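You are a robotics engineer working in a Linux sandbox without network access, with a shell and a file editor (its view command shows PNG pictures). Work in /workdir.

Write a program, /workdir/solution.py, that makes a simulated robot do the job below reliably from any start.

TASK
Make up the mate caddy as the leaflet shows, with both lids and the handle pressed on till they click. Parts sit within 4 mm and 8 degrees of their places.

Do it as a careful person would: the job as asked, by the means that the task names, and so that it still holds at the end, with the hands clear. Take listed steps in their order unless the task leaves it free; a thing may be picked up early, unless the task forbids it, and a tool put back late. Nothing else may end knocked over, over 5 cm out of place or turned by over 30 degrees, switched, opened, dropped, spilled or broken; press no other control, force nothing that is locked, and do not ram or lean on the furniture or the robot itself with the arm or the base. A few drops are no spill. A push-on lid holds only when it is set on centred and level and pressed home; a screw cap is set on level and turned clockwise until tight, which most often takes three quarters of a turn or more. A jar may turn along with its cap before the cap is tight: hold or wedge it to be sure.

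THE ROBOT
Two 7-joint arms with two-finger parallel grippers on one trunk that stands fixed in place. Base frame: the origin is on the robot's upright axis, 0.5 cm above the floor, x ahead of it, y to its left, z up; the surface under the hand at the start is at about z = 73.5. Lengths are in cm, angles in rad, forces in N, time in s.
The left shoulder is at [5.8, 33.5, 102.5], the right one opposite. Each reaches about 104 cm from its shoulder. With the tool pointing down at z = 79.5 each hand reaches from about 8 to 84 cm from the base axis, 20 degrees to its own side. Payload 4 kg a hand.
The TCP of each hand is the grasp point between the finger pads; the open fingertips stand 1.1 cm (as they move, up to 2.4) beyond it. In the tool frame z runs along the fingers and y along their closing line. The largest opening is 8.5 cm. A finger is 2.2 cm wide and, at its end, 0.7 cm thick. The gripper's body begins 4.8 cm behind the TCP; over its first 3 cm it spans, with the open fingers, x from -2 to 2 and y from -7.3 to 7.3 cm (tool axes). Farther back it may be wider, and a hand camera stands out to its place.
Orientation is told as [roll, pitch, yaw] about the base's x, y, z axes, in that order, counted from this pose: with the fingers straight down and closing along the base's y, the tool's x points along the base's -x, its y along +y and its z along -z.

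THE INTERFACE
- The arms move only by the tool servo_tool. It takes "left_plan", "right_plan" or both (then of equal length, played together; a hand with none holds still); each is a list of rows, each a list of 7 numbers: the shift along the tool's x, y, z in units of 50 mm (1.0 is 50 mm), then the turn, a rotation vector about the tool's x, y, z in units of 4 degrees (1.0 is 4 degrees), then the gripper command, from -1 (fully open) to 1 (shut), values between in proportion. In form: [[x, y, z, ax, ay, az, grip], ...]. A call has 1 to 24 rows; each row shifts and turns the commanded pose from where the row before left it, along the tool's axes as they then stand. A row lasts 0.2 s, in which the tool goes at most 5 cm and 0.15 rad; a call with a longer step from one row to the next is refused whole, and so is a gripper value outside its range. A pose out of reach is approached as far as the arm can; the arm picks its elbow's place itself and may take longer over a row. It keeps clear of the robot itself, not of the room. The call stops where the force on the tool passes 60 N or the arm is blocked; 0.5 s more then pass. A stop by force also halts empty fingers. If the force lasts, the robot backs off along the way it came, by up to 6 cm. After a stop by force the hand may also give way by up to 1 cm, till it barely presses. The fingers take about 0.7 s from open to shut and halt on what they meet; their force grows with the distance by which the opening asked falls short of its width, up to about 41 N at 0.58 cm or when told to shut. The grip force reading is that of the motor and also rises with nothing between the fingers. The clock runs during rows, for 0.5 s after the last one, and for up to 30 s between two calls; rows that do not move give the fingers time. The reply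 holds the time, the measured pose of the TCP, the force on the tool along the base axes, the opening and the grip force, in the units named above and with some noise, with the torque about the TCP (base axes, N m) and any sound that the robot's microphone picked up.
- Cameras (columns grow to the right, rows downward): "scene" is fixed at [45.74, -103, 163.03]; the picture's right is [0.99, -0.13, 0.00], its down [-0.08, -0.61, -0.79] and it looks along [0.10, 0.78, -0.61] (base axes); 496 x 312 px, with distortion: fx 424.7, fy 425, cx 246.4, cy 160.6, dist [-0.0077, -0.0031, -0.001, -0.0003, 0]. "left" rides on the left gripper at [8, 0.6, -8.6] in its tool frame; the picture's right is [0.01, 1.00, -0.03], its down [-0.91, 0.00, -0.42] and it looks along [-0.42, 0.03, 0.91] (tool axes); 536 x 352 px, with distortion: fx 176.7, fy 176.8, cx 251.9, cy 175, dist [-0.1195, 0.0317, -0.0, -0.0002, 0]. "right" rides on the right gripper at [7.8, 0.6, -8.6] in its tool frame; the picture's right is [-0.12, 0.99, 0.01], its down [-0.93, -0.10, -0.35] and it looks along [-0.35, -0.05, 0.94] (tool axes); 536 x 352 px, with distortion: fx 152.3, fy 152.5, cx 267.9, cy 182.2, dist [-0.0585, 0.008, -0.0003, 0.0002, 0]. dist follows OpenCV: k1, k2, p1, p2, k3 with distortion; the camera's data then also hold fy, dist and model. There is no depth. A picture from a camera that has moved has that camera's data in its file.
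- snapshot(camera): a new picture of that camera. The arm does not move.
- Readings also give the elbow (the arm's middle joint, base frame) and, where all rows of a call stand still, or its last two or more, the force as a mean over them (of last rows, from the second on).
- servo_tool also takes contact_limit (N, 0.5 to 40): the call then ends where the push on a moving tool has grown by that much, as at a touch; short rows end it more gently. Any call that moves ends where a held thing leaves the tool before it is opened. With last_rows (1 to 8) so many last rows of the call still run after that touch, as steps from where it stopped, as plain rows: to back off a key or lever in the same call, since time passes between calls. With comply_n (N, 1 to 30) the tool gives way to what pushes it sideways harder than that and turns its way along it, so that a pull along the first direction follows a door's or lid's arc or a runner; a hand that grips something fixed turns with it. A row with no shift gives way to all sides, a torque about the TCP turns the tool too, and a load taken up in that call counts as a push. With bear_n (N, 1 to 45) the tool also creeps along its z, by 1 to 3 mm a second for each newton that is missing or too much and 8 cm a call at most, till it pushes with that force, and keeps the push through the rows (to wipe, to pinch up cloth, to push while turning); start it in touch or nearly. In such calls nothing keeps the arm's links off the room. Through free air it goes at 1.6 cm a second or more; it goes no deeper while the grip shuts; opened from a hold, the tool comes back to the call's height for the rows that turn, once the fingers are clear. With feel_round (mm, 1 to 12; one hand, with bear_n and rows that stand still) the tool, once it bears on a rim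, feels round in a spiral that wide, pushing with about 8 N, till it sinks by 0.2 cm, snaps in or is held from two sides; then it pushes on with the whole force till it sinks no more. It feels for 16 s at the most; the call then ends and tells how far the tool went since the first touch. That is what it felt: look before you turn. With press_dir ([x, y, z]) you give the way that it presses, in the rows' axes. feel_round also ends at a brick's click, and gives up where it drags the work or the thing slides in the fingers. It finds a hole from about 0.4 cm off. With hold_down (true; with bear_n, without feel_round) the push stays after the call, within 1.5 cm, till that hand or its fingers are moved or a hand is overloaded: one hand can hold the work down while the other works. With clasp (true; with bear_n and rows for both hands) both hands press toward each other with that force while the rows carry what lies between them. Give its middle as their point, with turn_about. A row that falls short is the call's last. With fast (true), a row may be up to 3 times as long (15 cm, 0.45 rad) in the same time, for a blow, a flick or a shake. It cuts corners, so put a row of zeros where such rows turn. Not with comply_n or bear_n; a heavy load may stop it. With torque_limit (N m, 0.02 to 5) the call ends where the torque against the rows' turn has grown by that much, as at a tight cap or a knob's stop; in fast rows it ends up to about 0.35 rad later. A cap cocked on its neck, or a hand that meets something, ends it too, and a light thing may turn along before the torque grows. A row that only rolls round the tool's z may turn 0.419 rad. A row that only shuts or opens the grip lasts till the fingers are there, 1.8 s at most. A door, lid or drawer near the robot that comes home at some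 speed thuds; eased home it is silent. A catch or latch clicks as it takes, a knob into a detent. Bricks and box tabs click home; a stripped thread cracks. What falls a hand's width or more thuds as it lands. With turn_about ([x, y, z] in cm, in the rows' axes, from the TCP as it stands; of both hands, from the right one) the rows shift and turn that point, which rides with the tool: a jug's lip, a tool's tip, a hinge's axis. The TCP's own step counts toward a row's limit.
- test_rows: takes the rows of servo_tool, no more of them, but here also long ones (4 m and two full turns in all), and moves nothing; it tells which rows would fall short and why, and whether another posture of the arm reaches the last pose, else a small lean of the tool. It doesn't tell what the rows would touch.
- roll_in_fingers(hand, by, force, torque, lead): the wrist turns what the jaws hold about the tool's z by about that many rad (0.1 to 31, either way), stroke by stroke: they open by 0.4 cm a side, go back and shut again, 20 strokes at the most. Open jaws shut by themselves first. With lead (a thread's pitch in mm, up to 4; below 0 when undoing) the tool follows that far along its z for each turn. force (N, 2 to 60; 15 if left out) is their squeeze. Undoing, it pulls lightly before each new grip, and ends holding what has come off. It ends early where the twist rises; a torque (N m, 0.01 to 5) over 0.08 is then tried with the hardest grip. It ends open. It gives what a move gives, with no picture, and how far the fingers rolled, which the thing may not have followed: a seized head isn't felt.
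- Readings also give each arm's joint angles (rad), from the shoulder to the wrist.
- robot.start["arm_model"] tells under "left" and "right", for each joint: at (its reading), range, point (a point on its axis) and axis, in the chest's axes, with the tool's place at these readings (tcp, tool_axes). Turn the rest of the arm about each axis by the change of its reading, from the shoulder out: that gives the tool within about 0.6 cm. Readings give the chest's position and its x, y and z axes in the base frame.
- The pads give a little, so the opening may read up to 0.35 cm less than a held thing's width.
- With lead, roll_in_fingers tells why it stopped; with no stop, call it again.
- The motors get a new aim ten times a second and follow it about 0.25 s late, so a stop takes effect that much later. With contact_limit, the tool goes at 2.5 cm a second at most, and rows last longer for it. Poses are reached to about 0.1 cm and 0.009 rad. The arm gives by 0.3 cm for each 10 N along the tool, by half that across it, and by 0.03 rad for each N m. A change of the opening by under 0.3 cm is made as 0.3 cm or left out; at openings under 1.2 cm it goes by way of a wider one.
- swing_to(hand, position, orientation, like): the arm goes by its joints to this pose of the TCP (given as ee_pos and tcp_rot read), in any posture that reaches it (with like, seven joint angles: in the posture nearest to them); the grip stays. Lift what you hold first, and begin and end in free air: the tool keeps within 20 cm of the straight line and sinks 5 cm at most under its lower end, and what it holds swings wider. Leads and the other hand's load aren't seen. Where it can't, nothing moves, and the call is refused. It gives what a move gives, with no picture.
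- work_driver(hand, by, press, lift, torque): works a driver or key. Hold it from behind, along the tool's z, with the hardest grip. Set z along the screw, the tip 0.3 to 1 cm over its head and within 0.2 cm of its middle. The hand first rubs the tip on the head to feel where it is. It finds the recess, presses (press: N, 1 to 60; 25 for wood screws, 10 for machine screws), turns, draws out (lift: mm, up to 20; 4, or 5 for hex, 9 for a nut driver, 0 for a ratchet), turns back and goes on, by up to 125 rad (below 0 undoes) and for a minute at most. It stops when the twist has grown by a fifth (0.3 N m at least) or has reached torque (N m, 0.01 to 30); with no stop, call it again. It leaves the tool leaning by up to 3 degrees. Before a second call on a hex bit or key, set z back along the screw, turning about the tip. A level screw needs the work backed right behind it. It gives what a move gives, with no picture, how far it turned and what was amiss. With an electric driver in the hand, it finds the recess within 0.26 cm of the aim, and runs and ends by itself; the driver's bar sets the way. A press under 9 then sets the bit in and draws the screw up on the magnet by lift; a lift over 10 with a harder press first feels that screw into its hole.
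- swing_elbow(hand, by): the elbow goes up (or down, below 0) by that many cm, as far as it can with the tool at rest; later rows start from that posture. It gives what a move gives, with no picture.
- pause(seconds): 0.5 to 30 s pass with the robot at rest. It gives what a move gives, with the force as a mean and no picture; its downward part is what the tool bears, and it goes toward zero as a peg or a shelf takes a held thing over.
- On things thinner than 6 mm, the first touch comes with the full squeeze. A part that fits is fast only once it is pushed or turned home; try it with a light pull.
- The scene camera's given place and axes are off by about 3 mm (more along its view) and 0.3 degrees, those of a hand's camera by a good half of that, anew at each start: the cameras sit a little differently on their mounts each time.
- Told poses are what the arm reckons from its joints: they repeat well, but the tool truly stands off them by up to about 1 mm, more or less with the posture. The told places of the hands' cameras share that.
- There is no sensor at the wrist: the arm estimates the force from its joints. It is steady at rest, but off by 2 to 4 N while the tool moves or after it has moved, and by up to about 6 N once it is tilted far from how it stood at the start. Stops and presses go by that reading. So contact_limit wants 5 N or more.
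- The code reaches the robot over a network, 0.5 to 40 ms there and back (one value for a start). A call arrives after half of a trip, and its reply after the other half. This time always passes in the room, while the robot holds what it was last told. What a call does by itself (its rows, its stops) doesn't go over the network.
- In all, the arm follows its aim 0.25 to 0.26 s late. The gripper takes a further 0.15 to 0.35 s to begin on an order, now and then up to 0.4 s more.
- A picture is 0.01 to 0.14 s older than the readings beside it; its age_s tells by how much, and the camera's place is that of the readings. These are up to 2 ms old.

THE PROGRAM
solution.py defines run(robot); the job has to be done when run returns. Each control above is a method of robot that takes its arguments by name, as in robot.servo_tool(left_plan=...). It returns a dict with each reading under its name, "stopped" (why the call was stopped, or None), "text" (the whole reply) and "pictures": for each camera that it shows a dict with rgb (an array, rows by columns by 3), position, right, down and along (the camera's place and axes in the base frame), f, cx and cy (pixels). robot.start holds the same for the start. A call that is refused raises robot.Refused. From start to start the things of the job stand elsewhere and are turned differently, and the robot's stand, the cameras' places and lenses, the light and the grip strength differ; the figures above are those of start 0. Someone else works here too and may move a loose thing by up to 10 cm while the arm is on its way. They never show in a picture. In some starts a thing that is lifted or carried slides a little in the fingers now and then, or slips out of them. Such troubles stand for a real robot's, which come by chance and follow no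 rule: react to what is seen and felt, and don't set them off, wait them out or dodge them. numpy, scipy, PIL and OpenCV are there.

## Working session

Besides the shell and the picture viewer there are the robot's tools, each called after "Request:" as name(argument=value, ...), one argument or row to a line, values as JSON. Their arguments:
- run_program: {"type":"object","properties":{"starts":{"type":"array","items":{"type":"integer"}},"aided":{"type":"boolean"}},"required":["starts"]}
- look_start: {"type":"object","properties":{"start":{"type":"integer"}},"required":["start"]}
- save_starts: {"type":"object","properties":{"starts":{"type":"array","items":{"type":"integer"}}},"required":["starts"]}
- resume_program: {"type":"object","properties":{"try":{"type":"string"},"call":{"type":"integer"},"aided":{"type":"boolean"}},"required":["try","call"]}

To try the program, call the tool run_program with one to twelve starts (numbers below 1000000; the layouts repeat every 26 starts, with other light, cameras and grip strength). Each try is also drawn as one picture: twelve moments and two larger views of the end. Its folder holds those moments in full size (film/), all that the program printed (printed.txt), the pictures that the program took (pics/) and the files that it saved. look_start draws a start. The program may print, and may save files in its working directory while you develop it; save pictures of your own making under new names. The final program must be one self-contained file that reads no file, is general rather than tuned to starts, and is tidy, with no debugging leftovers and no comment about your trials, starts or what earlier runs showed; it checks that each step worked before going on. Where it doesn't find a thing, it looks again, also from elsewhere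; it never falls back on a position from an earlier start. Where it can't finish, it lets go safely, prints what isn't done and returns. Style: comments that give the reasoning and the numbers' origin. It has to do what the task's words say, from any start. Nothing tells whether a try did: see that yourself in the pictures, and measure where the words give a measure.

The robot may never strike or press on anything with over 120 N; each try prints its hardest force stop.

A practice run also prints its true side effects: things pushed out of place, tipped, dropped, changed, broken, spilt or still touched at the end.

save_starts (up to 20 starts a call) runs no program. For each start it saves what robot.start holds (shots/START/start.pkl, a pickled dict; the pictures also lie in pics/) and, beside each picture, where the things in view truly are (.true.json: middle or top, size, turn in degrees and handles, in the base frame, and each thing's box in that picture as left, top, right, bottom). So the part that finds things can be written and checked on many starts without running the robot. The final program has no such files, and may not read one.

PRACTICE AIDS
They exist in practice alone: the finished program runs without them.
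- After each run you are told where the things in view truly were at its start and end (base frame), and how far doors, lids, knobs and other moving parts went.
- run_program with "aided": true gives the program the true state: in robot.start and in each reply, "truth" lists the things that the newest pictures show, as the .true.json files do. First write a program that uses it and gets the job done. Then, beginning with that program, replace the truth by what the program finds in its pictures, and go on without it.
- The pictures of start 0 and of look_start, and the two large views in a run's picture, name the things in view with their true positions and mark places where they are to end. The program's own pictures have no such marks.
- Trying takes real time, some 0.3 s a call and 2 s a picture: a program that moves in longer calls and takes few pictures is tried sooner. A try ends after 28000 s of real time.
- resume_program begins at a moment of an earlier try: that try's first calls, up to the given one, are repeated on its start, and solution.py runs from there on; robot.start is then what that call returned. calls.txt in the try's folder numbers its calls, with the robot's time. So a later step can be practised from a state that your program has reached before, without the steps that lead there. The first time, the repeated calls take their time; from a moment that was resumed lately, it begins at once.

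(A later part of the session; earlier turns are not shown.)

```bash
cd /workdir/dev && cat src/c_then_scene.py
```

```text
# ----------------------------------------------------------------------------
# What is where
# ----------------------------------------------------------------------------

def things_of_the_job():
    """The plainest come first: what is found can't be taken for something else."""
    knob = Patch(DARK, rod(0.8, 1.2, 2.8))
    return [Thing("yerba tin", TIN, Patch(GREEN, rod(2.6, 0, TIN_HEIGHT))),
            Thing("mate caddy box", BOX, Patch(DARK, BOX.solids[0]), Patch(DARK, rod(1.05, 0, 6, pose(TUBE)))),
            Thing("mate gourd", GOURD, Patch(DARK, rod(2.6, 0.5, 6.4))),
            Thing("parts board", BOARD, Patch(PALE, BOARD.solids[0])),
            Thing("leaflet", LEAFLET, Patch(WHITE, LEAFLET.solids[0]),  # and its last two pictures
                  Patch(DARK, Block((-3, 3), (0, 0.3), (1.2, 4.2), SHEET)),
                  Patch(PALE, Block((8.5, 18), (0, 0.3), (2.2, 6), SHEET))),
            Thing("well plate", PLATE, Patch(PALE, PLATE.solids[0])),
            Thing("sugar tin", TIN, Patch(WHITE, rod(2.6, 0, TIN_HEIGHT))),
            Thing("yerba tin lid", LID, Patch(GREEN, rod(2.7, PLUG, 1.1)), knob),
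            Thing("sugar tin lid", LID, Patch(WHITE, rod(2.7, PLUG, 1.1)), knob),
            Thing("caddy handle", HANDLE, Patch(DARK, HANDLE.solids[2]),
                  *(Patch(ODD, leg) for leg in HANDLE.solids[:2])),
            Thing("bombilla", BOMBILLA, Patch(AMBER, rod(0.62, 9.5, 12)), Patch(ODD, rod(0.4, 0, 15.5)))]


class Census:
    """For a grid of points over the table, in what share of the pictures each
    is seen with each tint. Only where a thing really is do the pictures agree."""

    PITCH = 0.5

    def __init__(self, scene, views, known, middle=(72, -8), radius=76):
        self.table, self.known, self.levels = scene.table, [thing for thing in known if thing.patches], {}
        self.views = [(view, view.tints.copy()) for view in views]
        ticks = np.arange(-radius, radius, self.PITCH)
        self.grid = np.stack(np.meshgrid(ticks[np.abs(ticks) < 52] + middle[0], ticks + middle[1], 0, indexing="ij"),
                             -1)[:, :, 0]
        self.off_table = scene.inside_edge(self.grid) < -2
        for (view, tints), thing in itertools.product(self.views, known):
            for patch in thing.patches:  # these tints are accounted for
                px, seen = view.project(apply(thing.pose, patch.skin * thing.scale))
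                if seen.any():
                    cv2.fillConvexPoly(tints[patch.tint], cv2.convexHull(np.rint(px[seen]).astype(np.int32)), 0)

    def level(self, k):
        if k not in self.levels:
            total, count = np.zeros((TABLE + 1, *self.grid.shape[:2]), np.float32), np.float32(0.7)
            points = self.grid + (self.table + k * self.PITCH) * UP
            for view, tints in self.views:
                px, seen = view.project(points)
                hidden = seen[::3, ::3] & ~view.sees(points[::3, ::3] + 0.5 * UP, self.known)  # coarsely, for speed
                seen &= ~hidden.repeat(3, 0).repeat(3, 1)[:seen.shape[0], :seen.shape[1]]
                u, v = np.rint(px[seen]).astype(int).T
                total[:, seen] += tints[:, v, u]
                count = count + seen
            self.levels[k] = total / count
        return self.levels[k]

    def table_edges(self):
        """The table's outline, as the lines that bound it."""
        plain = cv2.morphologyEx((self.level(0)[TABLE] > 0.5).astype(np.uint8), cv2.MORPH_OPEN, np.ones((7, 7)))
        _, labels, stats, _ = cv2.connectedComponentsWithStats(plain)
        return ConvexHull(self.grid[labels == 1 + stats[1:, cv2.CC_STAT_AREA].argmax(), :2]).equations

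    def propose(self, thing, stances, count, possible=lambda thing, at: True):
        """The likeliest poses, a few at each of several places, with their scores:
        the tint within each patch less that beside it. All but the first patch
        may be hidden. A stance is an attitude and a height above the table."""
        rim = int((length(thing.shape.high - thing.shape.middle) * thing.scale + 2) / self.PITCH)
        nx, ny = self.grid.shape[:2]

        @cache
        def layer(k, tint, solid):
            return np.pad(np.where(self.off_table & solid, -1, self.level(k)[tint]), rim, "edge")

        def mean(points, tint, solid):
            cells = np.rint(points / self.PITCH).astype(int) + (rim, rim, 0)
            return sum(layer(k, tint, solid)[i:i + nx, j:j + ny] for i, j, k in cells.tolist()) / len(cells)

        peaks = []
        for axes, height in stances:
            at = thing.placed(axes, height * UP)
            score = 1
            for patch in thing.patches:
                beside = patch.air[np.abs(patch.outward @ axes[2]) < 0.5]
                contrast = mean(apply(at, patch.solid * thing.scale), patch.tint, True) - mean(
                    apply(at, beside * thing.scale), patch.tint, False)
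                score = score * np.maximum(contrast, 0.01 if patch is thing.patches[0] else 0.06)
            score = score ** (1 / len(thing.patches))
            for _ in range(max(2, count // 8, count // len(stances))):
                i, j = np.unravel_index(score.argmax(), score.shape)
                peaks.append((float(score[i, j]), shifted(at, self.grid[i, j] + self.table * UP)))
                score[max(i - 4, 0):i + 5, max(j - 4, 0):j + 5] = 0
        chosen = []
        for score, at in sorted(peaks, key=lambda peak: -peak[0]):
            if len(chosen) == count or score < max(0.03, 0.3 * chosen[0][0] if chosen else 0):
                break
            near = [other for _, other in chosen if length(apply(at - other, thing.patches[0].solid.mean(0))) < 4]
            if len(near) < 6 and all(thing.apart(at, other) > 0.7 + 0.04 * rim for other in near) and possible(thing, at):
                chosen.append((score, at))
        return chosen


START_HEIGHTS = {PLATE: (0.5, 1.5), HANDLE: (BOARD_HEIGHT,), BOMBILLA: (BOARD_HEIGHT,)}
LEVEL = 1e-4  # rad; the doubt about the tilt of what stands flat
SEEN = 0.1  # a true pose has a support of 0.15 to 0.6, a chance one seldom this much
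FOUND = 0.15  # what a pose needs that wasn't expected


class Scene:
    def __init__(self, link, arms):
        self.link, self.arms = link, arms
        # The task gives 3 mm and 0.3 degrees for the scene camera, a good half for the others.
        self.cameras = {"scene": Camera(0.4, 0.006), "left": Camera(0.17, 0.003), "right": Camera(0.17, 0.003)}
        self.things = {thing.name: thing for thing in things_of_the_job()}
        self.box, self.plate = self.things["mate caddy box"], self.things["well plate"]
        self.rest = Thing("ribbed rest", Shape([rod(11, 0, 1.9)], spacing=3))  # lies somewhere under the plate
        self.table = 73.8  # a first guess, good to about 1 cm
        self.edges = np.zeros((1, 3))

    def known(self, *but):
        return [thing for thing in (*self.things.values(), self.rest) if thing.pose is not None and thing not in but]

    def missing(self):
        return [thing for thing in self.things.values() if thing.pose is None]

    def inside_edge(self, points):
        """How far points lie within the table's outline."""
        return -(points[..., :2] @ self.edges[:, :2].T + self.edges[:, 2]).max(-1)

    def picture(self, camera):
        picture = self.link.robot.snapshot(camera=camera)["pictures"][camera]
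        return View(self.cameras[camera], picture, np.vstack([arm.balls() for arm in self.arms]), self.table)

    def cargo(self, thing):
        return [other for other in self.known() if other.seated and thing is self.box]

    def others(self, thing, at):
        """The other things as they would stand with this one in that pose."""
        others = []
        for other in self.known(thing, self.rest):
            others.append(copy.copy(other))
            if other in self.cargo(thing):
                others[-1].pose = at @ inverse(thing.pose) @ other.pose
        return others

    def fit(self, thing, views, belief, slack=0.3, restarts=0):
        blockers = [thing, *self.others(thing, belief.pose)]
        return max(fit(thing, views, belief, start, slack, blockers) for start in [None, *belief.draws(restarts)])

    def sight(self, thing, views, *how):
        """A fit that counts only as far as the thing's tints are there too:
        wood grain and shadows offer many edges."""
        seen = self.fit(thing, views, *how)
        blockers = self.others(thing, seen.pose)
        for patch in thing.patches:
            points = apply(seen.pose, patch.solid * seen.scale)
            tints = np.concatenate([sample(view.tints[patch.tint], view.project(points)[0][None])[0]
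                                    [view.sees(points, blockers)] for view in views])
            tints = np.sort(tints)[len(tints) // 2:]  # from some sides the thing hides the patch itself
            if len(tints) > 2 or patch is thing.patches[0]:
                seen.support *= ramp(tints.sum() / (len(tints) + 2), 0.03, 0.35)
        return seen

    def lettering(self, tin, at, views):
        """How much the colour comes and goes along the upper part of a tin's wall,
        less that in the lower part. The name is printed near the mouth."""
        outward, band = circle(1, 0.15)[0][:, None, None], np.arange(4.9, 7, 0.25)
        points = apply(at[None], (2.6 * outward + np.array([band, TIN_HEIGHT - band])[..., None] * UP) * tin.scale)
        total = 0.0
        for view in views:
            facing = (unit(view.eye - points) * (outward @ at[:3, :3].T)).sum(-1) > 0.4
            shown = (view.sees(points, self.others(tin, at)) & facing).all((1, 2))
            colours = np.log(sample(view.rgb, view.project(points)[0].reshape(1, -1, 2)) + 30).reshape(points.shape)
            ripple = length(np.diff(colours, axis=2)).sum(2) - length(colours[:, :, -1] - colours[:, :, 0])
            total += ripple[shown].sum(0) @ (1, -1)
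        return total

    def overlaps(self, thing, at):
        """Whether it would be where something else is. On the flat things it may lie."""
        points = apply(at, thing.shape.points * thing.scale)
        return any(np.mean(other.distance(points) < (0.1 if other.shape in TOPPLED else -0.25)) > 0.3
                   for other in self.known(thing, self.rest, *self.cargo(thing)))

    def could_rest(self, thing, at):
        """Whether it could stay in that pose: squarely on the table, leaning on
        something, or on top of something other than the steep leaflet."""
        low = thing.bottom(at) < self.table + 0.5
        if low and min(abs(lean(at) - a) for a in (0, np.pi, lean(TOPPLED.get(thing.shape, np.eye(3))))) < 0.15:
            return not self.overlaps(thing, at)
        gaps = [other.distance(thing.skin(at)).min() for other in self.known(thing) if low or other.shape is not LEAFLET]
        return min(gaps) < 0.8 and not self.overlaps(thing, at)

    def choose(self, thing, views, proposals, belief):
        """The best of the proposed poses, by tints and edges together."""
        slack = 1.5 if thing.shape is LEAFLET else 0.7
        found = [(score, self.sight(thing, views, belief(at), slack)) for score, at in proposals]
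        found = [(score * seen.support, seen) for score, seen in found if not self.overlaps(thing, seen.pose)]
        if not found:
            return Sighting(0.0, thing.pose, thing.scale, 0)
        best = max(found)[1]
        return best.or_better(self.sight(thing, views, belief(best.pose), slack / 2, 4))

    def take_stock(self, views, least):
        """Find what isn't known yet, with at least that support. It all stands
        upright: the plate on its rest, the handle and the bombilla on the board,
        the leaflet facing the robot. The first thing found tells the table's
        height and the set's scale."""
        if not self.known():
            self.edges = Census(self, views, []).table_edges()
        for thing in self.missing():
            first = not self.known()
            yaws = [0] if thing.round else range(-130, -50, 4) if thing.shape is LEAFLET else range(0, 360, 4)
            heights = (-1, 0, 1) if first else START_HEIGHTS.get(thing.shape, (0,))
            stances = [(turn(UP * yaw * DEG), height) for yaw in yaws for height in heights]
            if first or thing.shape is LEAFLET:
                belief = partial(Belief, shift=(0.6, 0.6, 0.6 if first else 0.15), angle=(LEVEL, LEVEL, 0.05), scale=0.05)
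            elif thing is self.plate:  # it may have slid off one rib
                belief = partial(Belief, shift=0.6, angle=0.06)
            else:
                belief = partial(self.resting, doubt=0.6)
            seen = self.choose(thing, views, Census(self, views, self.known()).propose(thing, stances, 10), belief)
            if seen.support > least:
                thing.pose, thing.scale = seen.pose, seen.scale
                if len(self.known()) <= 3:
                    self.calibrate(views)
                if thing is self.plate:
                    self.rest.pose = pose((*thing.pose[:2, 3], self.table))

    def calibrate(self, views):
        """Gauge the cameras by the things whose edges are sharp and well known."""
        things = [thing for thing in self.known(self.rest) if thing.shape not in (LEAFLET, BOARD, BOMBILLA)]
        if things:
            calibrate(things, views)
            self.table = (self.box if self.box in things else things[0]).pose[2, 3]
            for thing in self.things.values():
                if thing.shape is not LEAFLET:
                    thing.scale = things[0].scale
            for thing in self.known(self.rest, *things):
                thing.pose = self.fit(thing, views, self.resting(thing.pose)).pose

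    def check_ends(self, thing, views):
        """The box and the plate look much the same either way round: compare both ways."""
        ways = [thing.pose @ pose(axes=turn(UP * yaw)) for yaw in (0, np.pi)]
        thing.pose = max(self.fit(thing, views, self.resting(at)) for at in ways).pose

    def resting(self, at, doubt=0.3):
        """The belief about a thing at rest: what stands level stays so, and most
        likely on the table or the board."""
        tilt = LEVEL if lean(at) < 0.002 else 0.015
        for floor in (self.table, self.table + BOARD_HEIGHT * self.box.scale):
            if tilt == LEVEL and abs(at[2, 3] - floor) < 0.3:
                return Belief(shifted(at, (floor - at[2, 3]) * UP), (doubt, doubt, 0.06), (tilt, tilt, doubt / 10))
        return Belief(at, (doubt, doubt, doubt / 3), (tilt, tilt, doubt / 10))

    def move(self, thing, to):
        for other in self.cargo(thing):
            other.pose = to @ inverse(thing.pose) @ other.pose
        thing.pose = to

    def seek(self, thing, views, radius, stances, belief, count=5):
        """The best sighting within that radius of where it was. What has been
        put into the box hides much of it, but shows where it is."""
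        census = Census(self, views, self.known(thing, *self.cargo(thing)), thing.middle(), radius)
        proposals = census.propose(thing, stances(thing), count, self.could_rest)
        proposals += [(score, at @ inverse(lead.pose) @ thing.pose) for lead in self.cargo(thing)[:2]
                      for score, at in census.propose(lead, stances(lead), count)]
        return self.choose(thing, views, proposals, belief)

    def pushed(self, thing):
        """The stances that it may have after a push."""
        heights = {round(thing.bottom(thing.pose) - self.table, 1)}
        if min(heights) > 0.5 and thing.shape is not BOMBILLA:  # it may have left what it stood on
            heights.add(0.0)
        yaws = [0] if thing.round and lean(thing.pose) < 0.3 else sorted(range(-25, 26, 5), key=abs)
        return [(turn(UP * yaw * DEG) @ thing.pose[:3, :3], height) for yaw in yaws for height in heights]

    def fallen(self, thing):
        """The stances that it may have after a fall: on the table, the board or
        the box, or leaning on them."""
        if thing is self.box or thing.seated:
            return self.pushed(thing)
        stances = []
        for axes in TUMBLES[thing.shape]:
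            pace = 360 if thing.round and abs(axes[2, 2]) > 0.99 else 20 if thing.shape in (TIN, GOURD, LID) else 6
            stances += [(turn(UP * yaw * DEG) @ axes, height) for yaw in range(0, 360, pace)
                        for height in (0, BOARD_HEIGHT, 2.8, LEDGE + 0.9, FLOOR + TIN_HEIGHT - 0.3)]
        return stances

    def track(self, thing, views, closely=True):
        """Keep up with a thing that someone may have pushed. False if it should
        show but doesn't. Most things still fit in part after a small push, so a
        close watch always looks for a better fit round about. The thin bombilla
        doesn't, and its steel is faint, so it gets the benefit of the doubt."""
        seen = self.sight(thing, views, self.resting(thing.pose))
        if thing.shape is BOMBILLA:
            unmoved = self.fit(thing, views, self.resting(thing.pose, 0.03), 0.1)
            unmoved.support += SEEN / 3
            seen = unmoved.or_better(seen)
        shows = seen.count > 60
        if (closely and thing.shape is not BOMBILLA) or (shows and seen.support < SEEN):
            rival = self.seek(thing, views, 14, self.pushed, partial(self.resting, doubt=0.6))
            if rival.beats(seen) and rival.support > FOUND:
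                seen = rival
        if seen.support > SEEN and (closely or thing.apart(seen.pose, thing.pose) > 2):
            self.move(thing, seen.pose)
        return seen.support > SEEN or not shows

    def review(self, views, focus):
        """Track the one thing closely, and see that the others still stand where they did."""
        for thing in self.known(focus, self.rest, self.things["leaflet"], *(arm.load for arm in self.arms)):
            if not thing.seated:
                self.track(thing, views, False)
        return self.track(focus, views)

    def recover(self, thing, views, radius):
        """Find a thing that may have fallen. Whether it was seen."""
        belief = partial(self.resting, doubt=0.6) if thing is self.box else partial(Belief, shift=0.6, angle=0.12)
        seen = self.sight(thing, views, self.resting(thing.pose))
        seen = seen.or_better(self.sight(thing, views, belief(thing.pose), 0.5, 6))
        seen = seen.or_better(self.seek(thing, views, radius, self.fallen, belief, 48))
        if thing.shape is TIN and self.lettering(thing, seen.pose, views) < -1:
            seen.pose = seen.pose @ pose(TIN_HEIGHT * thing.scale * UP, turn(EX * np.pi))
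        if seen.support > FOUND:
            self.move(thing, seen.pose)
            if thing is self.plate:
                self.check_ends(thing, views)
        return seen.support > FOUND

    def inspect(self, part, views):
        """Refit a part that sits in the box; only the bombilla is free to lean
        there. Whether it was seen."""
        middle, tilt = pose(part.middle()), 0.03 if part.shape is BOMBILLA else 0.002
        upright = middle @ pose(axes=tilting(part.pose[:3, 2], UP)) @ inverse(middle) @ part.pose
        seen = self.fit(part, views, Belief(upright, (0.2, 0.2, 0.05), (tilt, tilt, 0.01), middle), 0.15)
        seen = seen.or_better(self.fit(part, views, Belief(part.pose, 0.3, 0.03, middle), 0.3, 6))
        if seen.support > SEEN:
            part.pose = seen.pose
        return seen.support > SEEN

    def inspect_load(self, arm, views):
        """See how the part sits in the fingers: as it did, or has it slid? Along
        the closing line it can't. Whether it was seen."""
        part, pinch_point = arm.load, arm.tool @ pose(1.2 * UP)
        seen = self.fit(part, views, Belief(part.pose, (0.15, 0.06, 0.12), 0.02, pinch_point), 0.15)
        slid = self.fit(part, views, Belief(part.pose, (0.8, 0.08, 0.8), (0.05, 0.1, 0.05), pinch_point), 0.5, 12)
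        seen = seen.or_better(slid)
        if seen.support > SEEN:
            part.pose, arm.hold = seen.pose, inverse(arm.tool) @ seen.pose
        return seen.support > SEEN

    def clings(self, part, arm, views):
        """Whether a part that was let go has come along on a finger."""
        left, carried = (self.fit(part, views, Belief(at, 0.5, 0.05), 0.5, 4) for at in (part.pose, arm.tool @ arm.hold))
        return carried.beats(left) and carried.support > FOUND
```

```bash
cd /workdir/dev && cat src/d_arm.py
```

```text
# ----------------------------------------------------------------------------
# The arms
# ----------------------------------------------------------------------------

FULL_OPENING = 8.53
TOOL_DOWN = np.diag([-1.0, 1.0, -1.0])  # the tool's axes at roll = pitch = yaw = 0
CAMERA_AT = np.array([8.0, 0.0, -8.5])  # in the tool's axes, as is
GAZE = unit([-0.2, 0, 1])  # the middle of what it sees past the fingers


class Setback(Exception):
    """A try at a step has failed, and the step is to be begun afresh."""

    def __init__(self, why, lost=True):
        super().__init__(why)
        self.lost = lost  # whether the part has to be looked for again


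def fingertip(opening):
    """How far the tips stand beyond the TCP. They swing on links of 5.7 cm,
    from 1.1 cm when open to 2.4 cm when shut."""
    return 2.4 - 5.7 + np.sqrt(5.7 ** 2 - (opening / 2 - 0.6) ** 2)


def hand_balls(opening):
    """The hand as balls (x, y, z, radius) in the tool's axes."""
    tip, pad = fingertip(opening), opening / 2
    finger = [(x, pad + 0.4, tip - 0.4 - 0.6 * k, 0.4) for x in (-0.7, 0, 0.7) for k in range(6)]
    finger += [(0, pad + 0.75, tip - 2.2, 0.7), (0, pad + 0.95, tip - 3.4, 0.9)]
    for x in (-0.8, 0.8):
        finger += [(*p, 1.1) for p in np.linspace((x, pad + 1.1, tip - 5.0), (x, 1.3, -8.0), 4)]
    finger += [(*p, 1.5) for p in np.linspace((0, pad + 2.2, tip - 5.6), (0, 5.2 + 0.1 * pad, -8.5), 4)]
    body = [(x, y, -5.8, 1.1) for x in (-1.2, 1.2) for y in (-1.5, 0, 1.5)]
    body += [(0, 0, -8, 2.6), (0, 0, -10.8, 4.2)] + [(0, 0, z, 4.9) for z in range(-15, -32, -4)]
    fittings = [(9.2, 0, -11.0, 2.6), (6, 0, -13, 2.2), (-5, 0, -12.5, 3.2), (6.5, 3, -18, 3), (6.5, -3, -18, 3)]
    finger = np.array(finger)
    return np.vstack([finger, finger * (1, -1, 1, 1), body, fittings])


def placed_balls(m, balls):
    return np.c_[apply(m, balls[:, :3]), balls[:, 3]]


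def tool_axes(yaw, pitch=0.0):
    """Tool down, pitched about its closing line, then turned about the vertical."""
    return turn(UP * yaw) @ turn(EY * pitch) @ TOOL_DOWN


def line(start, end, pace, turn_pace=0.1):
    """Poses from start (left out) to end, at most pace cm apart."""
    step = offset(end, start)
    n = int(max(1, np.ceil(length(step[:3]) / pace), np.ceil(length(step[3:]) / turn_pace)))
    return [nudged(start, step * k / n) for k in range(1, n + 1)]


class Link:
    """The robot and its latest readings, shared by both arms."""

    def __init__(self, robot):
        self.robot, self.readings = robot, robot.start

    def call(self, control, **arguments):
        self.readings = getattr(self.robot, control)(**arguments)
        return self.readings


class Arm:
    def __init__(self, link, side):
        self.link, self.side = link, side
        start = link.robot.start
        model = start["arm_model"][side]
        joints = np.array(model["point"])
        self.shoulder = np.r_[joints[0, :2], joints[1, 2]] + start["chest position"]
        self.upper, self.fore = length(joints[3] - joints[1]), length(joints[5] - joints[3])
        self.hand = length(model["tcp"] - joints[5])
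        self.reach = self.upper + self.fore - 1.5  # leaves the elbow bent by 0.4 rad
        self.mirror = np.sign(self.shoulder[1])  # the right arm's rolling joints count the other way
        self.home = pose(self.shoulder + (17, 32 * self.mirror, -1), tool_axes(np.pi))  # out to the side
        self.aim = self.tool  # the commanded pose, from which rows count
        self.asked = FULL_OPENING
        self.load = None  # the thing in the fingers,
        self.hold = None  # and its pose in the tool's axes
        self.heard = ""

    def reading(self, name):
        return np.array(self.link.readings[f"{self.side}_{name}"], float)

    @property
    def tool(self):
        return pose(self.reading("ee_pos"),
                    Rotation.from_euler("xyz", self.reading("tcp_rot")).as_matrix() @ TOOL_DOWN)

    @property
    def opening(self):
        return float(self.reading("grip_width"))

    @property
    def twisted(self):
        """Whether the elbow has gone round behind the shoulder, which uses up the first joint's range."""
        return abs(self.reading("joint angles")[2]) > np.pi / 2

    def balls(self):
        """The whole arm as it stands."""
        tool, elbow = self.tool, self.reading("elbow")
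        joints = [tool[:3, 3] - self.hand * tool[:3, 2], elbow, self.shoulder, self.shoulder - 28 * UP]
        links = np.vstack([np.linspace(a, b, 9) for a, b in zip(joints, joints[1:])])
        return np.vstack([placed_balls(tool, hand_balls(self.opening)), np.c_[links, np.full(len(links), 5.8)]])

    def posture(self, tools):
        """Joint angles and elbow for tool poses, with the elbow at its highest:
        so the links stay far above the table."""
        y, z = tools[..., :3, 1], tools[..., :3, 2]
        wrist = tools[..., :3, 3] - self.hand * z - self.shoulder
        span, out = length(wrist), unit(wrist * (1, 1, 0))
        bend = np.arccos(np.clip((span ** 2 - self.upper ** 2 - self.fore ** 2)
                                 / (2 * self.upper * self.fore), -1, 1))
        lift = (np.arccos(wrist[..., 2] / span)
                - np.arctan2(self.fore * np.sin(bend), self.upper + self.fore * np.cos(bend)))
        upper, fore = (np.sin(a)[..., None] * out + np.cos(a)[..., None] * UP for a in (lift, lift + bend))
        elbow_axis, wrist_axis = np.cross(UP, out), unit(np.cross(fore, z))

        def roll(a, b, about):
            return self.mirror * np.arctan2((np.cross(a, b) * about).sum(-1), (a * b).sum(-1))

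        angles = [roll(out, EX, UP), lift, 0 * lift, bend, roll(elbow_axis, wrist_axis, fore),
                  np.arccos(np.clip((fore * z).sum(-1), -1, 1)), roll(-wrist_axis, y, z)]
        return np.stack(angles, -1), self.shoulder + self.upper * upper

    def strain(self, tools):
        """0 for an easy pose, growing towards the joints' limits, a straight shoulder,
        elbow or wrist, or the other hand's home, and infinite just short of them."""
        q = np.moveaxis(self.posture(tools)[0], -1, 0)
        wrist = tools[..., :2, 3] - self.hand * tools[..., :2, 2]
        room = length(wrist - self.home[:2, 3] * (1, -1))
        total = 0.0
        for value, easy, limit in ((q[1], 0.15, -0.03), (q[3], 0.65, 0.38), (q[3], 2.2, 2.45), (abs(q[4]), 1.6, 2.6),
                                   (q[5], 0.6, 0.3), (q[5], 1.8, 1.98), (abs(q[6]), 2.2, 2.9), (room, 32, 21)):
            share = np.maximum((value - easy) / (limit - easy), 0)
            total = total + np.where(share > 1, np.inf, share ** 2)
        return total

    def drawn_in(self, tools):
        """The poses, each moved level towards the shoulder till it is in reach."""
        wrist = tools[..., :3, 3] - self.hand * tools[..., :3, 2] - self.shoulder
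        level = wrist * (1, 1, 0)
        most = np.sqrt(np.maximum(self.reach ** 2 - wrist[..., 2] ** 2, 1))
        return shifted(tools, -unit(level) * np.maximum(length(level) - most, 0)[..., None])

    def moved(self, reply):
        """Book-keeping after any motion. The joints' play puts the tool up to
        1 mm and 0.009 rad off its aim, now this way, now that, so a small
        difference is believed only by half."""
        self.heard += reply["text"].lower()
        miss = offset(self.tool, self.aim)
        small = length(miss[:3]) < 0.3 and length(miss[3:]) < 0.02
        self.aim = nudged(self.aim, miss * (0.5 if small else 1.0))
        if self.load:
            self.load.pose = self.tool @ self.hold
        return length(miss[:3]) < 1.0 and length(miss[3:]) < 0.06

    def follow(self, poses, **options):
        """Go through the poses, a row for each. False if stopped or short."""
        for first in range(0, len(poses), 24):
            chain = [self.aim, *poses[first:first + 24]]
            steps = [inverse(a) @ b for a, b in zip(chain, chain[1:])]
            grip = float(np.clip(1 - 2 * self.asked / FULL_OPENING, -1, 1))
            rows = [np.r_[s[:3, 3] / 5, turn_vector(s[:3, :3]) / (4 * DEG), grip].tolist() for s in steps]
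            reply = self.link.call("servo_tool", **{self.side + "_plan": rows}, **options)
            self.aim = chain[-1]
            if reply["stopped"]:  # the aim then lies on the way, as far as the tool got
                way = [p for a, b in zip(chain, chain[1:]) for p in line(a, b, 0.05, 0.01)]
                self.aim = min(way, key=lambda p, at=self.tool: np.abs(p - at).sum())
            if not self.moved(reply) or reply["stopped"]:
                return False
        return True

    def go(self, tool, pace=1.5, **options):
        return self.follow(line(self.aim, tool, pace), **options)

    def settle(self, tool, points=((0, 0, 2),), within=0.08):
        """Go to a pose and trim till the given points of the tool are there."""
        for _ in range(4):
            self.go(tool, 1.0)
            if length(apply(self.tool, points) - apply(tool, points)).max() < within:
                break

    def set_opening(self, opening):
        self.asked = min(max(opening, 0.0), FULL_OPENING)
        self.follow([self.aim])

    def swing(self, tool):
        """Go by the joints, into the elbow-up posture; only high above the table."""
        try:
            reply = self.link.call(
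                "swing_to", hand=self.side, position=tool[:3, 3].tolist(), like=self.posture(tool)[0].tolist(),
                orientation=Rotation.from_matrix(tool[:3, :3] @ TOOL_DOWN).as_euler("xyz").tolist())
        except self.link.robot.Refused:
            self.go(tool, 4.0)
        else:
            self.aim = tool
            self.moved(reply)

    def raise_elbow(self):
        """Rows let the elbow drift; put it back where the plans expect it."""
        if self.posture(self.tool)[1][2] - self.reading("elbow")[2] > 2.5:
            with suppress(self.link.robot.Refused):
                self.moved(self.link.call("swing_elbow", hand=self.side, by=20))
```

```bash
cd /workdir/dev && cat src/e_plan.py
```

```text
# ----------------------------------------------------------------------------
# Planning: grasps, ways and viewpoints
# ----------------------------------------------------------------------------

@dataclass
class Grasp:
    tool: np.ndarray  # the tool's pose in the part's axes
    width: float
    cost: float
    kind: tuple  # grasps of one kind differ only by a symmetry of the part
    firm: bool = True  # False: good for carrying it, not for fitting it


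@dataclass
class Plan:
    arm: Arm
    grasp: Grasp
    goal: np.ndarray  # the pose in which the part is to be set down
    cost: float
    final: bool  # False: only put down on the table, to be taken anew


@dataclass
class Stage:
    """A pose in which a part can be left."""
    pose: np.ndarray
    costs: np.ndarray  # of each grasp there, for each arm
    onward: float  # the cost of getting it from there to its seat


PITCHES = np.array([0, 10, -10, 20, -20, 30, -30, 40, -40, 50, -50, 62, -62]) * DEG


def pinch(centre, depth, width, yaw, pitch):
    """The tool's pose for a pinch at `centre`. The pads' lowest corner lies
    `depth` lower, and their level section through the centre is centred on it."""
    slope = max(np.tan(abs(pitch)), 1e-6)
    outer = min(depth * slope, 2.5)
    inner = max(-depth / slope, outer - 2.2 / np.cos(pitch))
    side = -np.sign(pitch) or 1.0  # the lowest corner's side, along the tool's x
    corner = centre + turn(UP * yaw) @ (side * (outer + inner) / 2, 0, -depth)
    axes = tool_axes(yaw, pitch)
    return pose(corner - axes @ (1.1 * side, 0, fingertip(width)), axes)


def pitch_cost(pitch):
    return (pitch / (22 * DEG)) ** 2


def round_grasps(scale, toppled, holds, lying_holds):
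    """Pinches across the axis. A hold is the height, the depth and the width of
    one. A toppled part is taken aslant, from its nearer end, so that the hand
    also clears the table once it has turned the part through a right angle."""
    spins = [pose(axes=turn(UP * k * 15 * DEG)) for k in range(24)]
    grasps = []
    for rank, (height, depth, width) in enumerate(np.array(holds) * scale):
        grasps += [Grasp(spin @ pinch(height * UP, depth, width, 0, pitch), width, 2 * rank + pitch_cost(pitch),
                         (rank, pitch)) for pitch in PITCHES for spin in spins]
    for end, (height, depth, width) in zip((1, -1) if toppled else (), np.array(lying_holds) * scale):
        grasps += [Grasp(spin @ pose(axes=ON_SIDE.T) @ pinch(height * EX, depth, width, yaw, end * pitch * np.cos(yaw)),
                         width, 1, (end, pitch, yaw), end > 0)
                   for pitch in np.array([0, 20, 30, 40, 50]) * DEG for yaw in (0, np.pi) for spin in spins]
    return grasps


def plate_grasps(scale, toppled):
    """The plate is too wide for the jaws, and fingers on its rim would foul the
    box, so it is pinched by a web between two wells: for choice the one nearer
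    its middle, with the tips as far through as there is room below."""
    grasps = []
    for (xa, ra), (xb, rb), handicap in zip(WELLS, WELLS[1:], (2.0, 0.8)):
        x, width = (xa + ra + xb - rb) / 2 * scale, (xb - rb - xa - ra) * scale
        for pitch, yaw in itertools.product(PITCHES[:9], (np.pi / 2, -np.pi / 2)):
            for depth, cost in ((0.55 + 0.9 * abs(np.sin(pitch)), pitch_cost(pitch) - 1),
                                (0.45, 1.4 * pitch_cost(pitch) - 0.8), (0.22 * scale, 3 * pitch_cost(pitch))):
                grasps.append(Grasp(pinch(np.array([x, 0, 0.3 * scale]), depth, width, yaw, pitch), width,
                                    cost + handicap, (len(grasps),)))
    return grasps


def handle_grasps(scale, toppled):
    """Pinches on the middle of the bar. Straight from above the bar would hide
    the legs from the hand's camera, so the hand is rolled about it. A finger
    can't get under a bar that lies on the table, so a toppled handle is stood
    up by one of its legs."""
    bar, width = pose(BAR_HEIGHT * scale * UP), 1.8 * scale
    ends = [pose(axes=turn(UP * yaw)) for yaw in (0, np.pi)]
    grasps = [Grasp(end @ bar @ pose(axes=turn(EX * roll)) @ pinch(np.zeros(3), 1.5, width, 0, pitch), width,
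                    pitch_cost(pitch) + ((abs(roll) - 25 * DEG) / (15 * DEG)) ** 2, (pitch, roll))
              for pitch in PITCHES[:9] for roll in np.array([25, -25, 35, -35, 50, -50]) * DEG for end in ends]
    if toppled:
        flat, leg = TOPPLED[HANDLE], 0.5 * scale
        for end, yaw in itertools.product(ends, (0, np.pi)):
            lying = end @ pose(axes=flat.T)
            grasps += [Grasp(lying @ pinch(flat @ bar[:3, 3], 0.75 * scale, width, yaw, pitch), width, 1,
                             ("bar", yaw, pitch), False) for pitch in PITCHES[:7]]
            grasps += [Grasp(lying @ pinch(flat @ (x, 0, 12.5) * scale, 0.75 * scale, leg, yaw - np.pi / 2,
                                           pitch * np.cos(yaw)), leg, 1, (x, yaw, pitch), False)
                       for x in (13.05, -13.05) for pitch in np.array([20, 30, 40, 50]) * DEG]
    return grasps


@dataclass
class Step:
    """How one part goes into the caddy; lengths at scale 1."""
    seat: np.ndarray  # its origin in the box's axes
    entry: float  # how far above that it begins to go in
    grasps: Callable
    spare: float  # by how much the jaws open wider than it, to take it
    stand_off: float  # how far the hand backs away till the tips are clear of it
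    guide: str = ""  # the part that it goes into, if not the box itself
    clicks: bool = False


def tin_step(well):
    return Step(np.array([well[0], 0, FLOOR]), WALL - FLOOR,
                partial(round_grasps, holds=[(6.2, 1.4, 5.2)], lying_holds=[(5.8, 1.1, 5.2), (2.0, 1.1, 5.2)]),
                2.0, 5.0, "well plate")


def lid_step(well, tin):
    return Step(np.array([well[0], 0, FLOOR + TIN_HEIGHT - PLUG]), PLUG + 0.5,
                partial(round_grasps, holds=[(2.1, 0.65, 1.55)], lying_holds=[]), 1.8, 4.0, tin, clicks=True)


# In the leaflet's order: the plate, with its large well at the tube's end; the
# green tin in the far well and the white one in the middle; their lids; the
# gourd in the large well; the bombilla in the tube; the handle.
STEPS = {
    "well plate": Step(LEDGE * UP, 6.0 - LEDGE, plate_grasps, 1.5, 5.0),
    "yerba tin": tin_step(WELLS[0]),
    "sugar tin": tin_step(WELLS[1]),
    "yerba tin lid": lid_step(WELLS[0], "yerba tin"),
    "sugar tin lid": lid_step(WELLS[1], "sugar tin"),
    "mate gourd": Step(np.array([WELLS[2][0], 0, FLOOR]), WALL - FLOOR,
                       partial(round_grasps, holds=[(6.8, 1.1, 5.0)], lying_holds=[(6.6, 1.1, 5.0), (3.4, 1.1, 5.7)]),
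                       2.2, 4.5, "well plate"),
    "bombilla": Step(TUBE + FLOOR * UP, 6.0 - FLOOR,
                     partial(round_grasps, holds=[(10.8, 1.2, 1.28), (14.2, 1.2, 0.76)],
                             lying_holds=[(10.75, 0.48, 1.28)]), 1.8, 8.0),
    "caddy handle": Step(SOCKET_FLOOR * UP, WALL - SOCKET_FLOOR, handle_grasps, 2.2, 5.0, clicks=True),
}
HOVER = 1.0  # cm between a part and its opening while they are lined up
LIFT = 2.0  # cm by which a part is first raised
BLOCKED = 1e5  # the cost of a way that touches something


def backed(tools, by):
    return shifted(tools, -by * tools[..., :3, 2])


class Planner:
    def __init__(self, scene, arms):
        self.scene, self.arms = scene, arms

    def clearance(self, tools, balls, skip=(), table=True):
        """For each tool pose, the least gap between its balls and anything."""
        points = apply(tools, balls[:, :3])
        gaps = points[..., 2] - self.scene.table if table else np.full(points.shape[:2], np.inf)
        for thing in self.scene.known():
            if thing not in skip:
                gaps = np.minimum(gaps, thing.distance(points, 8.0))
        return (gaps - balls[:, 3]).min(1)

    def gap_to_arm(self, arm, tools, other):
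        """The least gap between an arm in these poses and the other as it stands."""
        wrists, elbows = backed(tools, arm.hand)[:, :3, 3], arm.posture(tools)[1]
        links = np.vstack([np.linspace(a, b, 6).reshape(-1, 3) for a, b in ((wrists, elbows), (elbows, arm.shoulder))])
        balls = self.moving_balls(arm)
        tree = cKDTree(other.balls()[:, :3])
        return min((tree.query(apply(tools, balls[:, :3]))[0] - balls[:, 3]).min(),
                   tree.query(links)[0].min() - 5.8) - 5.8

    @staticmethod
    def moving_balls(arm):
        balls = hand_balls(arm.opening)
        if arm.load:
            skin = arm.load.skin(arm.hold)
            balls = np.vstack([balls, np.c_[skin, np.full(len(skin), 0.1)]])
        return balls

    def place(self, part):
        """Where the leaflet wants it."""
        return self.scene.box.pose @ pose(STEPS[part.name].seat * part.scale)

    def seat(self, part):
        """Where it will go in: the part that takes it has some play of its own."""
        step, place = STEPS[part.name], self.place(part)
        if not step.guide:
            return place
        mouth = apply(self.scene.things[step.guide].pose, (step.seat - STEPS[step.guide].seat) * part.scale)
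        return shifted(place, (mouth - place[:3, 3]) * (1, 1, 0))

    def free_spots(self, part, attitude, count):
        """Poses in which it could be put down, well clear of the rest and near
        the middle of what the hands reach: that many for each of its turns."""
        spots = np.mgrid[36:76:3.0, -42:43:3.0, 0:1].reshape(3, -1).T
        chosen = []
        for yaw in range(0, 1 if part.round and attitude[2, 2] > 0.9 else 360, 45):
            at = part.placed(turn(UP * yaw * DEG) @ attitude, self.scene.table * UP)
            points = part.skin(at) + spots[:, None]
            gaps = np.min([thing.distance(points, 8.0) for thing in self.scene.known(part)]
                          + [self.scene.inside_edge(points) - 3], (0, 2))
            costs = np.where(gaps > 2.5, 0.1 * length(spots - (50, 0, 0)) - np.minimum(gaps, 9), np.inf)
            for _ in range(count):
                if np.isfinite(costs.min()):
                    chosen.append(shifted(at, spots[costs.argmin()]))
                    costs[length(spots - spots[costs.argmin()]) < 10] = np.inf
        return chosen

    def lift(self, arm):
        """How far the load has to go straight up to come free."""
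        rises = np.arange(LIFT, 9, 0.5)
        points = apply(arm.load.pose, arm.load.shape.points * arm.load.scale) + rises[:, None, None] * UP
        gaps = np.min([thing.distance(points) for thing in self.scene.known(arm.load)], (0, 2))
        return rises[np.minimum(gaps, 1.0).argmax()]

    def grasp_costs(self, arm, part, grasps, at, rise, spare):
        """The cost of each grasp on the part in pose `at`: infinite unless the
        hand can get there, back away and raise the part."""
        step = STEPS[part.name]
        tools = at @ np.array([g.tool for g in grasps])
        stations = [tools, backed(tools, step.stand_off / 2), backed(tools, step.stand_off)]
        costs = np.max([arm.strain(t) for t in (*stations, shifted(tools, rise * UP))], 0)
        costs += 0.3 * pitch_cost(np.pi - lean(tools))
        widths = np.array([g.width for g in grasps])
        for width in np.unique(widths[np.isfinite(costs)]):
            rows = (widths == width) & np.isfinite(costs)
            balls = hand_balls(min(width + spare, FULL_OPENING))
            gap = np.min([self.clearance(t[rows], balls, [part, self.scene.rest], False) for t in stations], 0)
            shut = hand_balls(width)
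            heights = apply(tools[rows], shut[:, :3])[..., 2] - shut[:, 3] - self.scene.table
            low = (heights < np.where(shut[:, 3] > 0.5, 0.5, -0.05)).any(1)  # only the tips may graze the table
            costs[rows] += np.where(low | (gap < 0.05), np.inf, 2.5 * np.maximum(1.2 - gap, 0) ** 2)
            if part.shape is PLATE and length((at - self.scene.rest.pose)[:2, 3]) < 6:
                costs[rows] += 4 * (heights.min(1) < SPINE_HEIGHT)
        return costs

    def transfer(self, grasps, at, takes, stage):
        """The best plan from pose `at` to a stage, given each arm's costs of taking
        the part. It may be put down in any pose that its symmetry makes the same.
        Where it is only put on the table, an awkward grasp matters less."""
        tools = np.array([g.tool for g in grasps])
        kinds = {}
        for k, grasp in enumerate(grasps):
            kinds.setdefault(grasp.kind, []).append(k)
        kinds = np.array(list(kinds.values()))
        first, second = kinds[:, :, None], kinds[:, None, :]
        before, after = (np.array([arm.posture(m @ tools)[0][:, 6] for arm in self.arms]) for m in (at, stage.pose))
        costs = ((takes + [g.cost for g in grasps])[:, first] + stage.costs[:, second]
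                 + 0.15 * np.abs(before[:, first] - after[:, second]))
        side, kind, i, j = np.unravel_index(costs.argmin(), costs.shape)
        final = stage.onward == 0
        return Plan(self.arms[side], grasps[kinds[kind, i]],
                    stage.pose @ tools[kinds[kind, j]] @ inverse(tools[kinds[kind, i]]),
                    costs.min() * (1 if final else 0.5) + stage.onward, final)

    def plan(self, part, failed=()):
        """The next move that gets a part to its seat. Where no one grasp serves
        well at both ends, it is first stood on a free patch of table; a toppled
        part may even have to be laid down another way round before that."""
        step, toppled = STEPS[part.name], lean(part.pose) > 1 and part.shape in TOPPLED
        if toppled and part.round:  # count its turn about its axis from where it touches the table
            axis = part.pose[:3, 2]
            level = unit(np.cross(UP, axis))
            part.pose = pose(part.pose[:3, 3], np.c_[np.cross(level, axis), level, axis])
        grasps = step.grasps(part.scale, toppled)

        def costs(at, rise=LIFT, spare=step.spare):
            return np.array([self.grasp_costs(arm, part, grasps, at, rise, spare) for arm in self.arms])

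        def cheapest(at, takes, stages):
            plans = [self.transfer(grasps, at, takes, stage) for stage in stages]
            return min(plans, key=lambda plan: plan.cost)

        takes = costs(part.pose)
        for tried in failed:
            takes[self.arms.index(tried.arm)] += [1.5 * (g.kind == tried.grasp.kind) for g in grasps]
        seat = self.seat(part)
        puts = np.where([g.firm for g in grasps], costs(seat, step.entry * part.scale + HOVER, 1.0), np.inf)
        stages = [Stage(seat, puts, 0.0)]
        detour = {BOMBILLA: 30.0, HANDLE: 9.0}.get(part.shape, 3.0)  # these two topple easily
        for attitude, count in [(np.eye(3), 6 if part.round else 3)] + [(TOPPLED.get(part.shape), 2)] * int(toppled):
            if cheapest(part.pose, takes, stages).cost < 1.7 * detour:
                break
            spots = [(spot, costs(spot)) for spot in self.free_spots(part, attitude, count)]
            stages += [Stage(spot, there, cheapest(spot, there, stages).cost + detour) for spot, there in spots]
            detour = 3.0
        best = cheapest(part.pose, takes, stages)
        if np.isinf(best.cost):
            raise Setback("no hand can get at it")
        return best

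    def can_put(self, arm, tool):
        """Whether the hand itself has room and reach in that pose."""
        return (self.clearance(tool[None], hand_balls(arm.opening), [arm.load, self.scene.rest])[0] > -0.25
                and length((arm.drawn_in(tool) - tool)[:3, 3]) < 0.5)

    def refuge(self, arm):
        """A free spot at which the hand could put down what it holds, as it holds it."""
        part = arm.load
        attitude = TOPPLED.get(part.shape) if part.shape is BOMBILLA or lean(part.pose) > 1 else None
        spots = self.free_spots(part, np.eye(3) if attitude is None else attitude, 3)
        spins = range(0, 360, 30 if part.round else 180)
        grasps = [Grasp(pose(axes=turn(UP * spin * DEG)) @ inverse(arm.hold), arm.opening, 0, ()) for spin in spins]
        options = [(cost, spot @ grasp.tool @ arm.hold) for spot in spots
                   for grasp, cost in zip(grasps, self.grasp_costs(arm, part, grasps, spot, LIFT, 1.0))]
        cost, spot = min(options, key=lambda option: option[0], default=(np.inf, None))
        return spot if np.isfinite(cost) else None

    def sweep(self, arm, start, end, bow):
        """Poses from start to end on a level way, bowed sideways by `bow` cm,
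        turning the way round that the last joint allows."""
        def headed(m):
            tilt = tilting(-UP, m[:3, 2])
            x = tilt.T @ m[:3, 0]
            return np.arctan2(x[1], x[0]), turn_vector(tilt)

        (yaw_a, tilt_a), (yaw_b, tilt_b) = headed(start), headed(end)
        qa, qb = arm.posture(start)[0], arm.posture(end)[0]
        by_joints = -arm.mirror * (qb[6] - qa[6] + qb[0] - qa[0] + 0.5 * (qb[4] - qa[4]))
        spin = by_joints + (yaw_b - yaw_a - by_joints + np.pi) % (2 * np.pi) - np.pi
        rest = turn_vector(turn(-UP * spin) @ end[:3, :3] @ start[:3, :3].T)
        chord = (end - start)[:3, 3] * (1, 1, 0)
        aside = np.cross(UP, unit(chord + 1e-6 * EY))
        n = int(max(2, (length(chord) + 2 * abs(bow)) / 2.5, (abs(spin) + length(rest)) / 0.12)) + 1
        poses = []
        for u in np.linspace(0, 1, n + 1):
            if arm.load:  # the load stays upright
                axes = turn(UP * spin * u) @ turn(rest * u) @ start[:3, :3]
            else:
                axes = turn(tilt_a + (tilt_b - tilt_a) * u) @ turn(UP * spin * u) @ turn(-tilt_a) @ start[:3, :3]
            poses.append(pose(start[:3, 3] + chord * u + aside * bow * np.sin(np.pi * u), axes))
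        return np.array(poses)

    def way(self, arm, end, bow):
        """The cheapest heights along one sweep: a shortest path through a grid
        of stations by heights. A load is carried low, so that it can't fall
        far; an empty hand travels above everything."""
        start = arm.aim
        sweep = self.sweep(arm, start, end, bow)
        low, high = sorted([start[2, 3], end[2, 3]])
        heights = np.r_[np.linspace(low, high, int((high - low) / 2) + 2),
                        np.arange(high + 2, max(self.scene.table + 42, high + 3), 2.0)]
        grid = np.repeat(sweep[:, None], len(heights), 1)
        grid[..., 2, 3] = heights
        grid = arm.drawn_in(grid).reshape(-1, 4, 4)
        index = np.arange(len(grid)).reshape(len(sweep), -1)
        first = index[0, np.abs(heights - start[2, 3]).argmin()]
        last = index[-1, np.abs(heights - end[2, 3]).argmin()]
        balls = self.moving_balls(arm)
        gap = self.clearance(grid, balls, [arm.load], False)
        above = (apply(grid, balls[:, :3])[..., 2] - balls[:, 3]).min(1) - self.scene.table
        gap = np.minimum(gap, above + 1.5)
        costs = 1 + np.minimum(arm.strain(grid), 300) + 3 * np.maximum(3 - gap, 0) ** 2
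        costs[index[1:]] += BLOCKED * (gap[index[1:]] < 0.5)  # straight up is always a way out
        costs += 0.3 * np.maximum(above, 0) if arm.load else 0.1 * np.maximum(20 - above, 0)
        costs[[first, last]] = 1
        pairs = [(index[:, :-1], index[:, 1:]), (index[:, 1:], index[:, :-1]), (index[:-1], index[1:]),
                 (index[:-1, :-1], index[1:, 1:]), (index[:-1, 1:], index[1:, :-1])]
        a, b = (np.concatenate([pair[k].ravel() for pair in pairs]) for k in (0, 1))
        weights = costs[b] * (1 + 0.1 * length(grid[a, :3, 3] - grid[b, :3, 3]))
        total, before = dijkstra(csr_matrix((weights, (a, b)), (len(grid),) * 2), indices=first,
                                 return_predecessors=True)
        nodes = [last]
        while before[nodes[-1]] != first:
            nodes.append(before[nodes[-1]])
        return total[last], [*grid[nodes[:0:-1]], end]

    def route(self, arm, end):
        bows = (0, 9, -9, 18, -18) if arm.load else (0,)
        cost, nodes = min((self.way(arm, end, bow) for bow in bows), key=lambda w: w[0])
        if cost > BLOCKED:
            cost, nodes = min((self.way(arm, end, bow) for bow in (13, -13, 27, -27)), key=lambda w: w[0])
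        if cost > BLOCKED:
            raise Setback("there is no clear way")
        return [p for a, b in zip([arm.aim] + nodes, nodes) for p in line(a, b, 4.8, 0.145)]

    def viewpoint(self, arm, target, distance, taken, other):
        """An easy pose from which the hand's camera has a clear view of a point,
        from another side than the views taken. With `other`, that arm stays
        where it is."""
        tilts = [np.zeros(3)] + [t for angle in (14, 28, 42, 56) for t in circle(angle * DEG, 18 * DEG)[0]]
        axes = (turn(tilts)[:, None] @ np.array([tool_axes(k * 30 * DEG) for k in range(12)])).reshape(-1, 3, 3)
        tools = np.tile(np.eye(4), (len(axes), 1, 1))
        tools[:, :3, :3], tools[:, :3, 3] = axes, target - axes @ (CAMERA_AT + distance * GAZE)
        costs = arm.strain(tools) + 0.15 * pitch_cost(np.pi - lean(tools))
        costs += 0.05 * np.abs(arm.posture(tools)[0][:, 6] - arm.posture(arm.aim)[0][6])
        for view in taken:
            angle = np.arccos(np.clip(axes @ GAZE @ unit(target - view.eye), -1, 1))
            costs += 4 * np.maximum(1 - angle / (40 * DEG), 0)
            costs += 0.6 * np.maximum(axes[:, :, 1] @ view.pose[:3, 0], 0) ** 2
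        balls = hand_balls(FULL_OPENING)
        rows = np.argsort(costs)[:min(300, np.isfinite(costs).sum())]
        sight = np.c_[CAMERA_AT + np.linspace(3, distance - 5, 12)[:, None] * GAZE, np.zeros(12)]
        costs[rows] += 3 * (self.clearance(tools[rows], sight) < 0.8)
        if other:
            body = other.balls()
            gaps = length(apply(tools[rows], sight[:, :3])[:, :, None] - body[:, :3]) - body[:, 3]
            costs[rows] += 5 * (gaps.min((1, 2)) < 0.5)
        for tool in tools[rows[np.argsort(costs[rows])]]:
            if self.clearance(tool[None], balls)[0] > 3.5 and not (other and self.gap_to_arm(arm, tool[None], other) < 2):
                return tool
        raise Setback("there is no place to look from")
```

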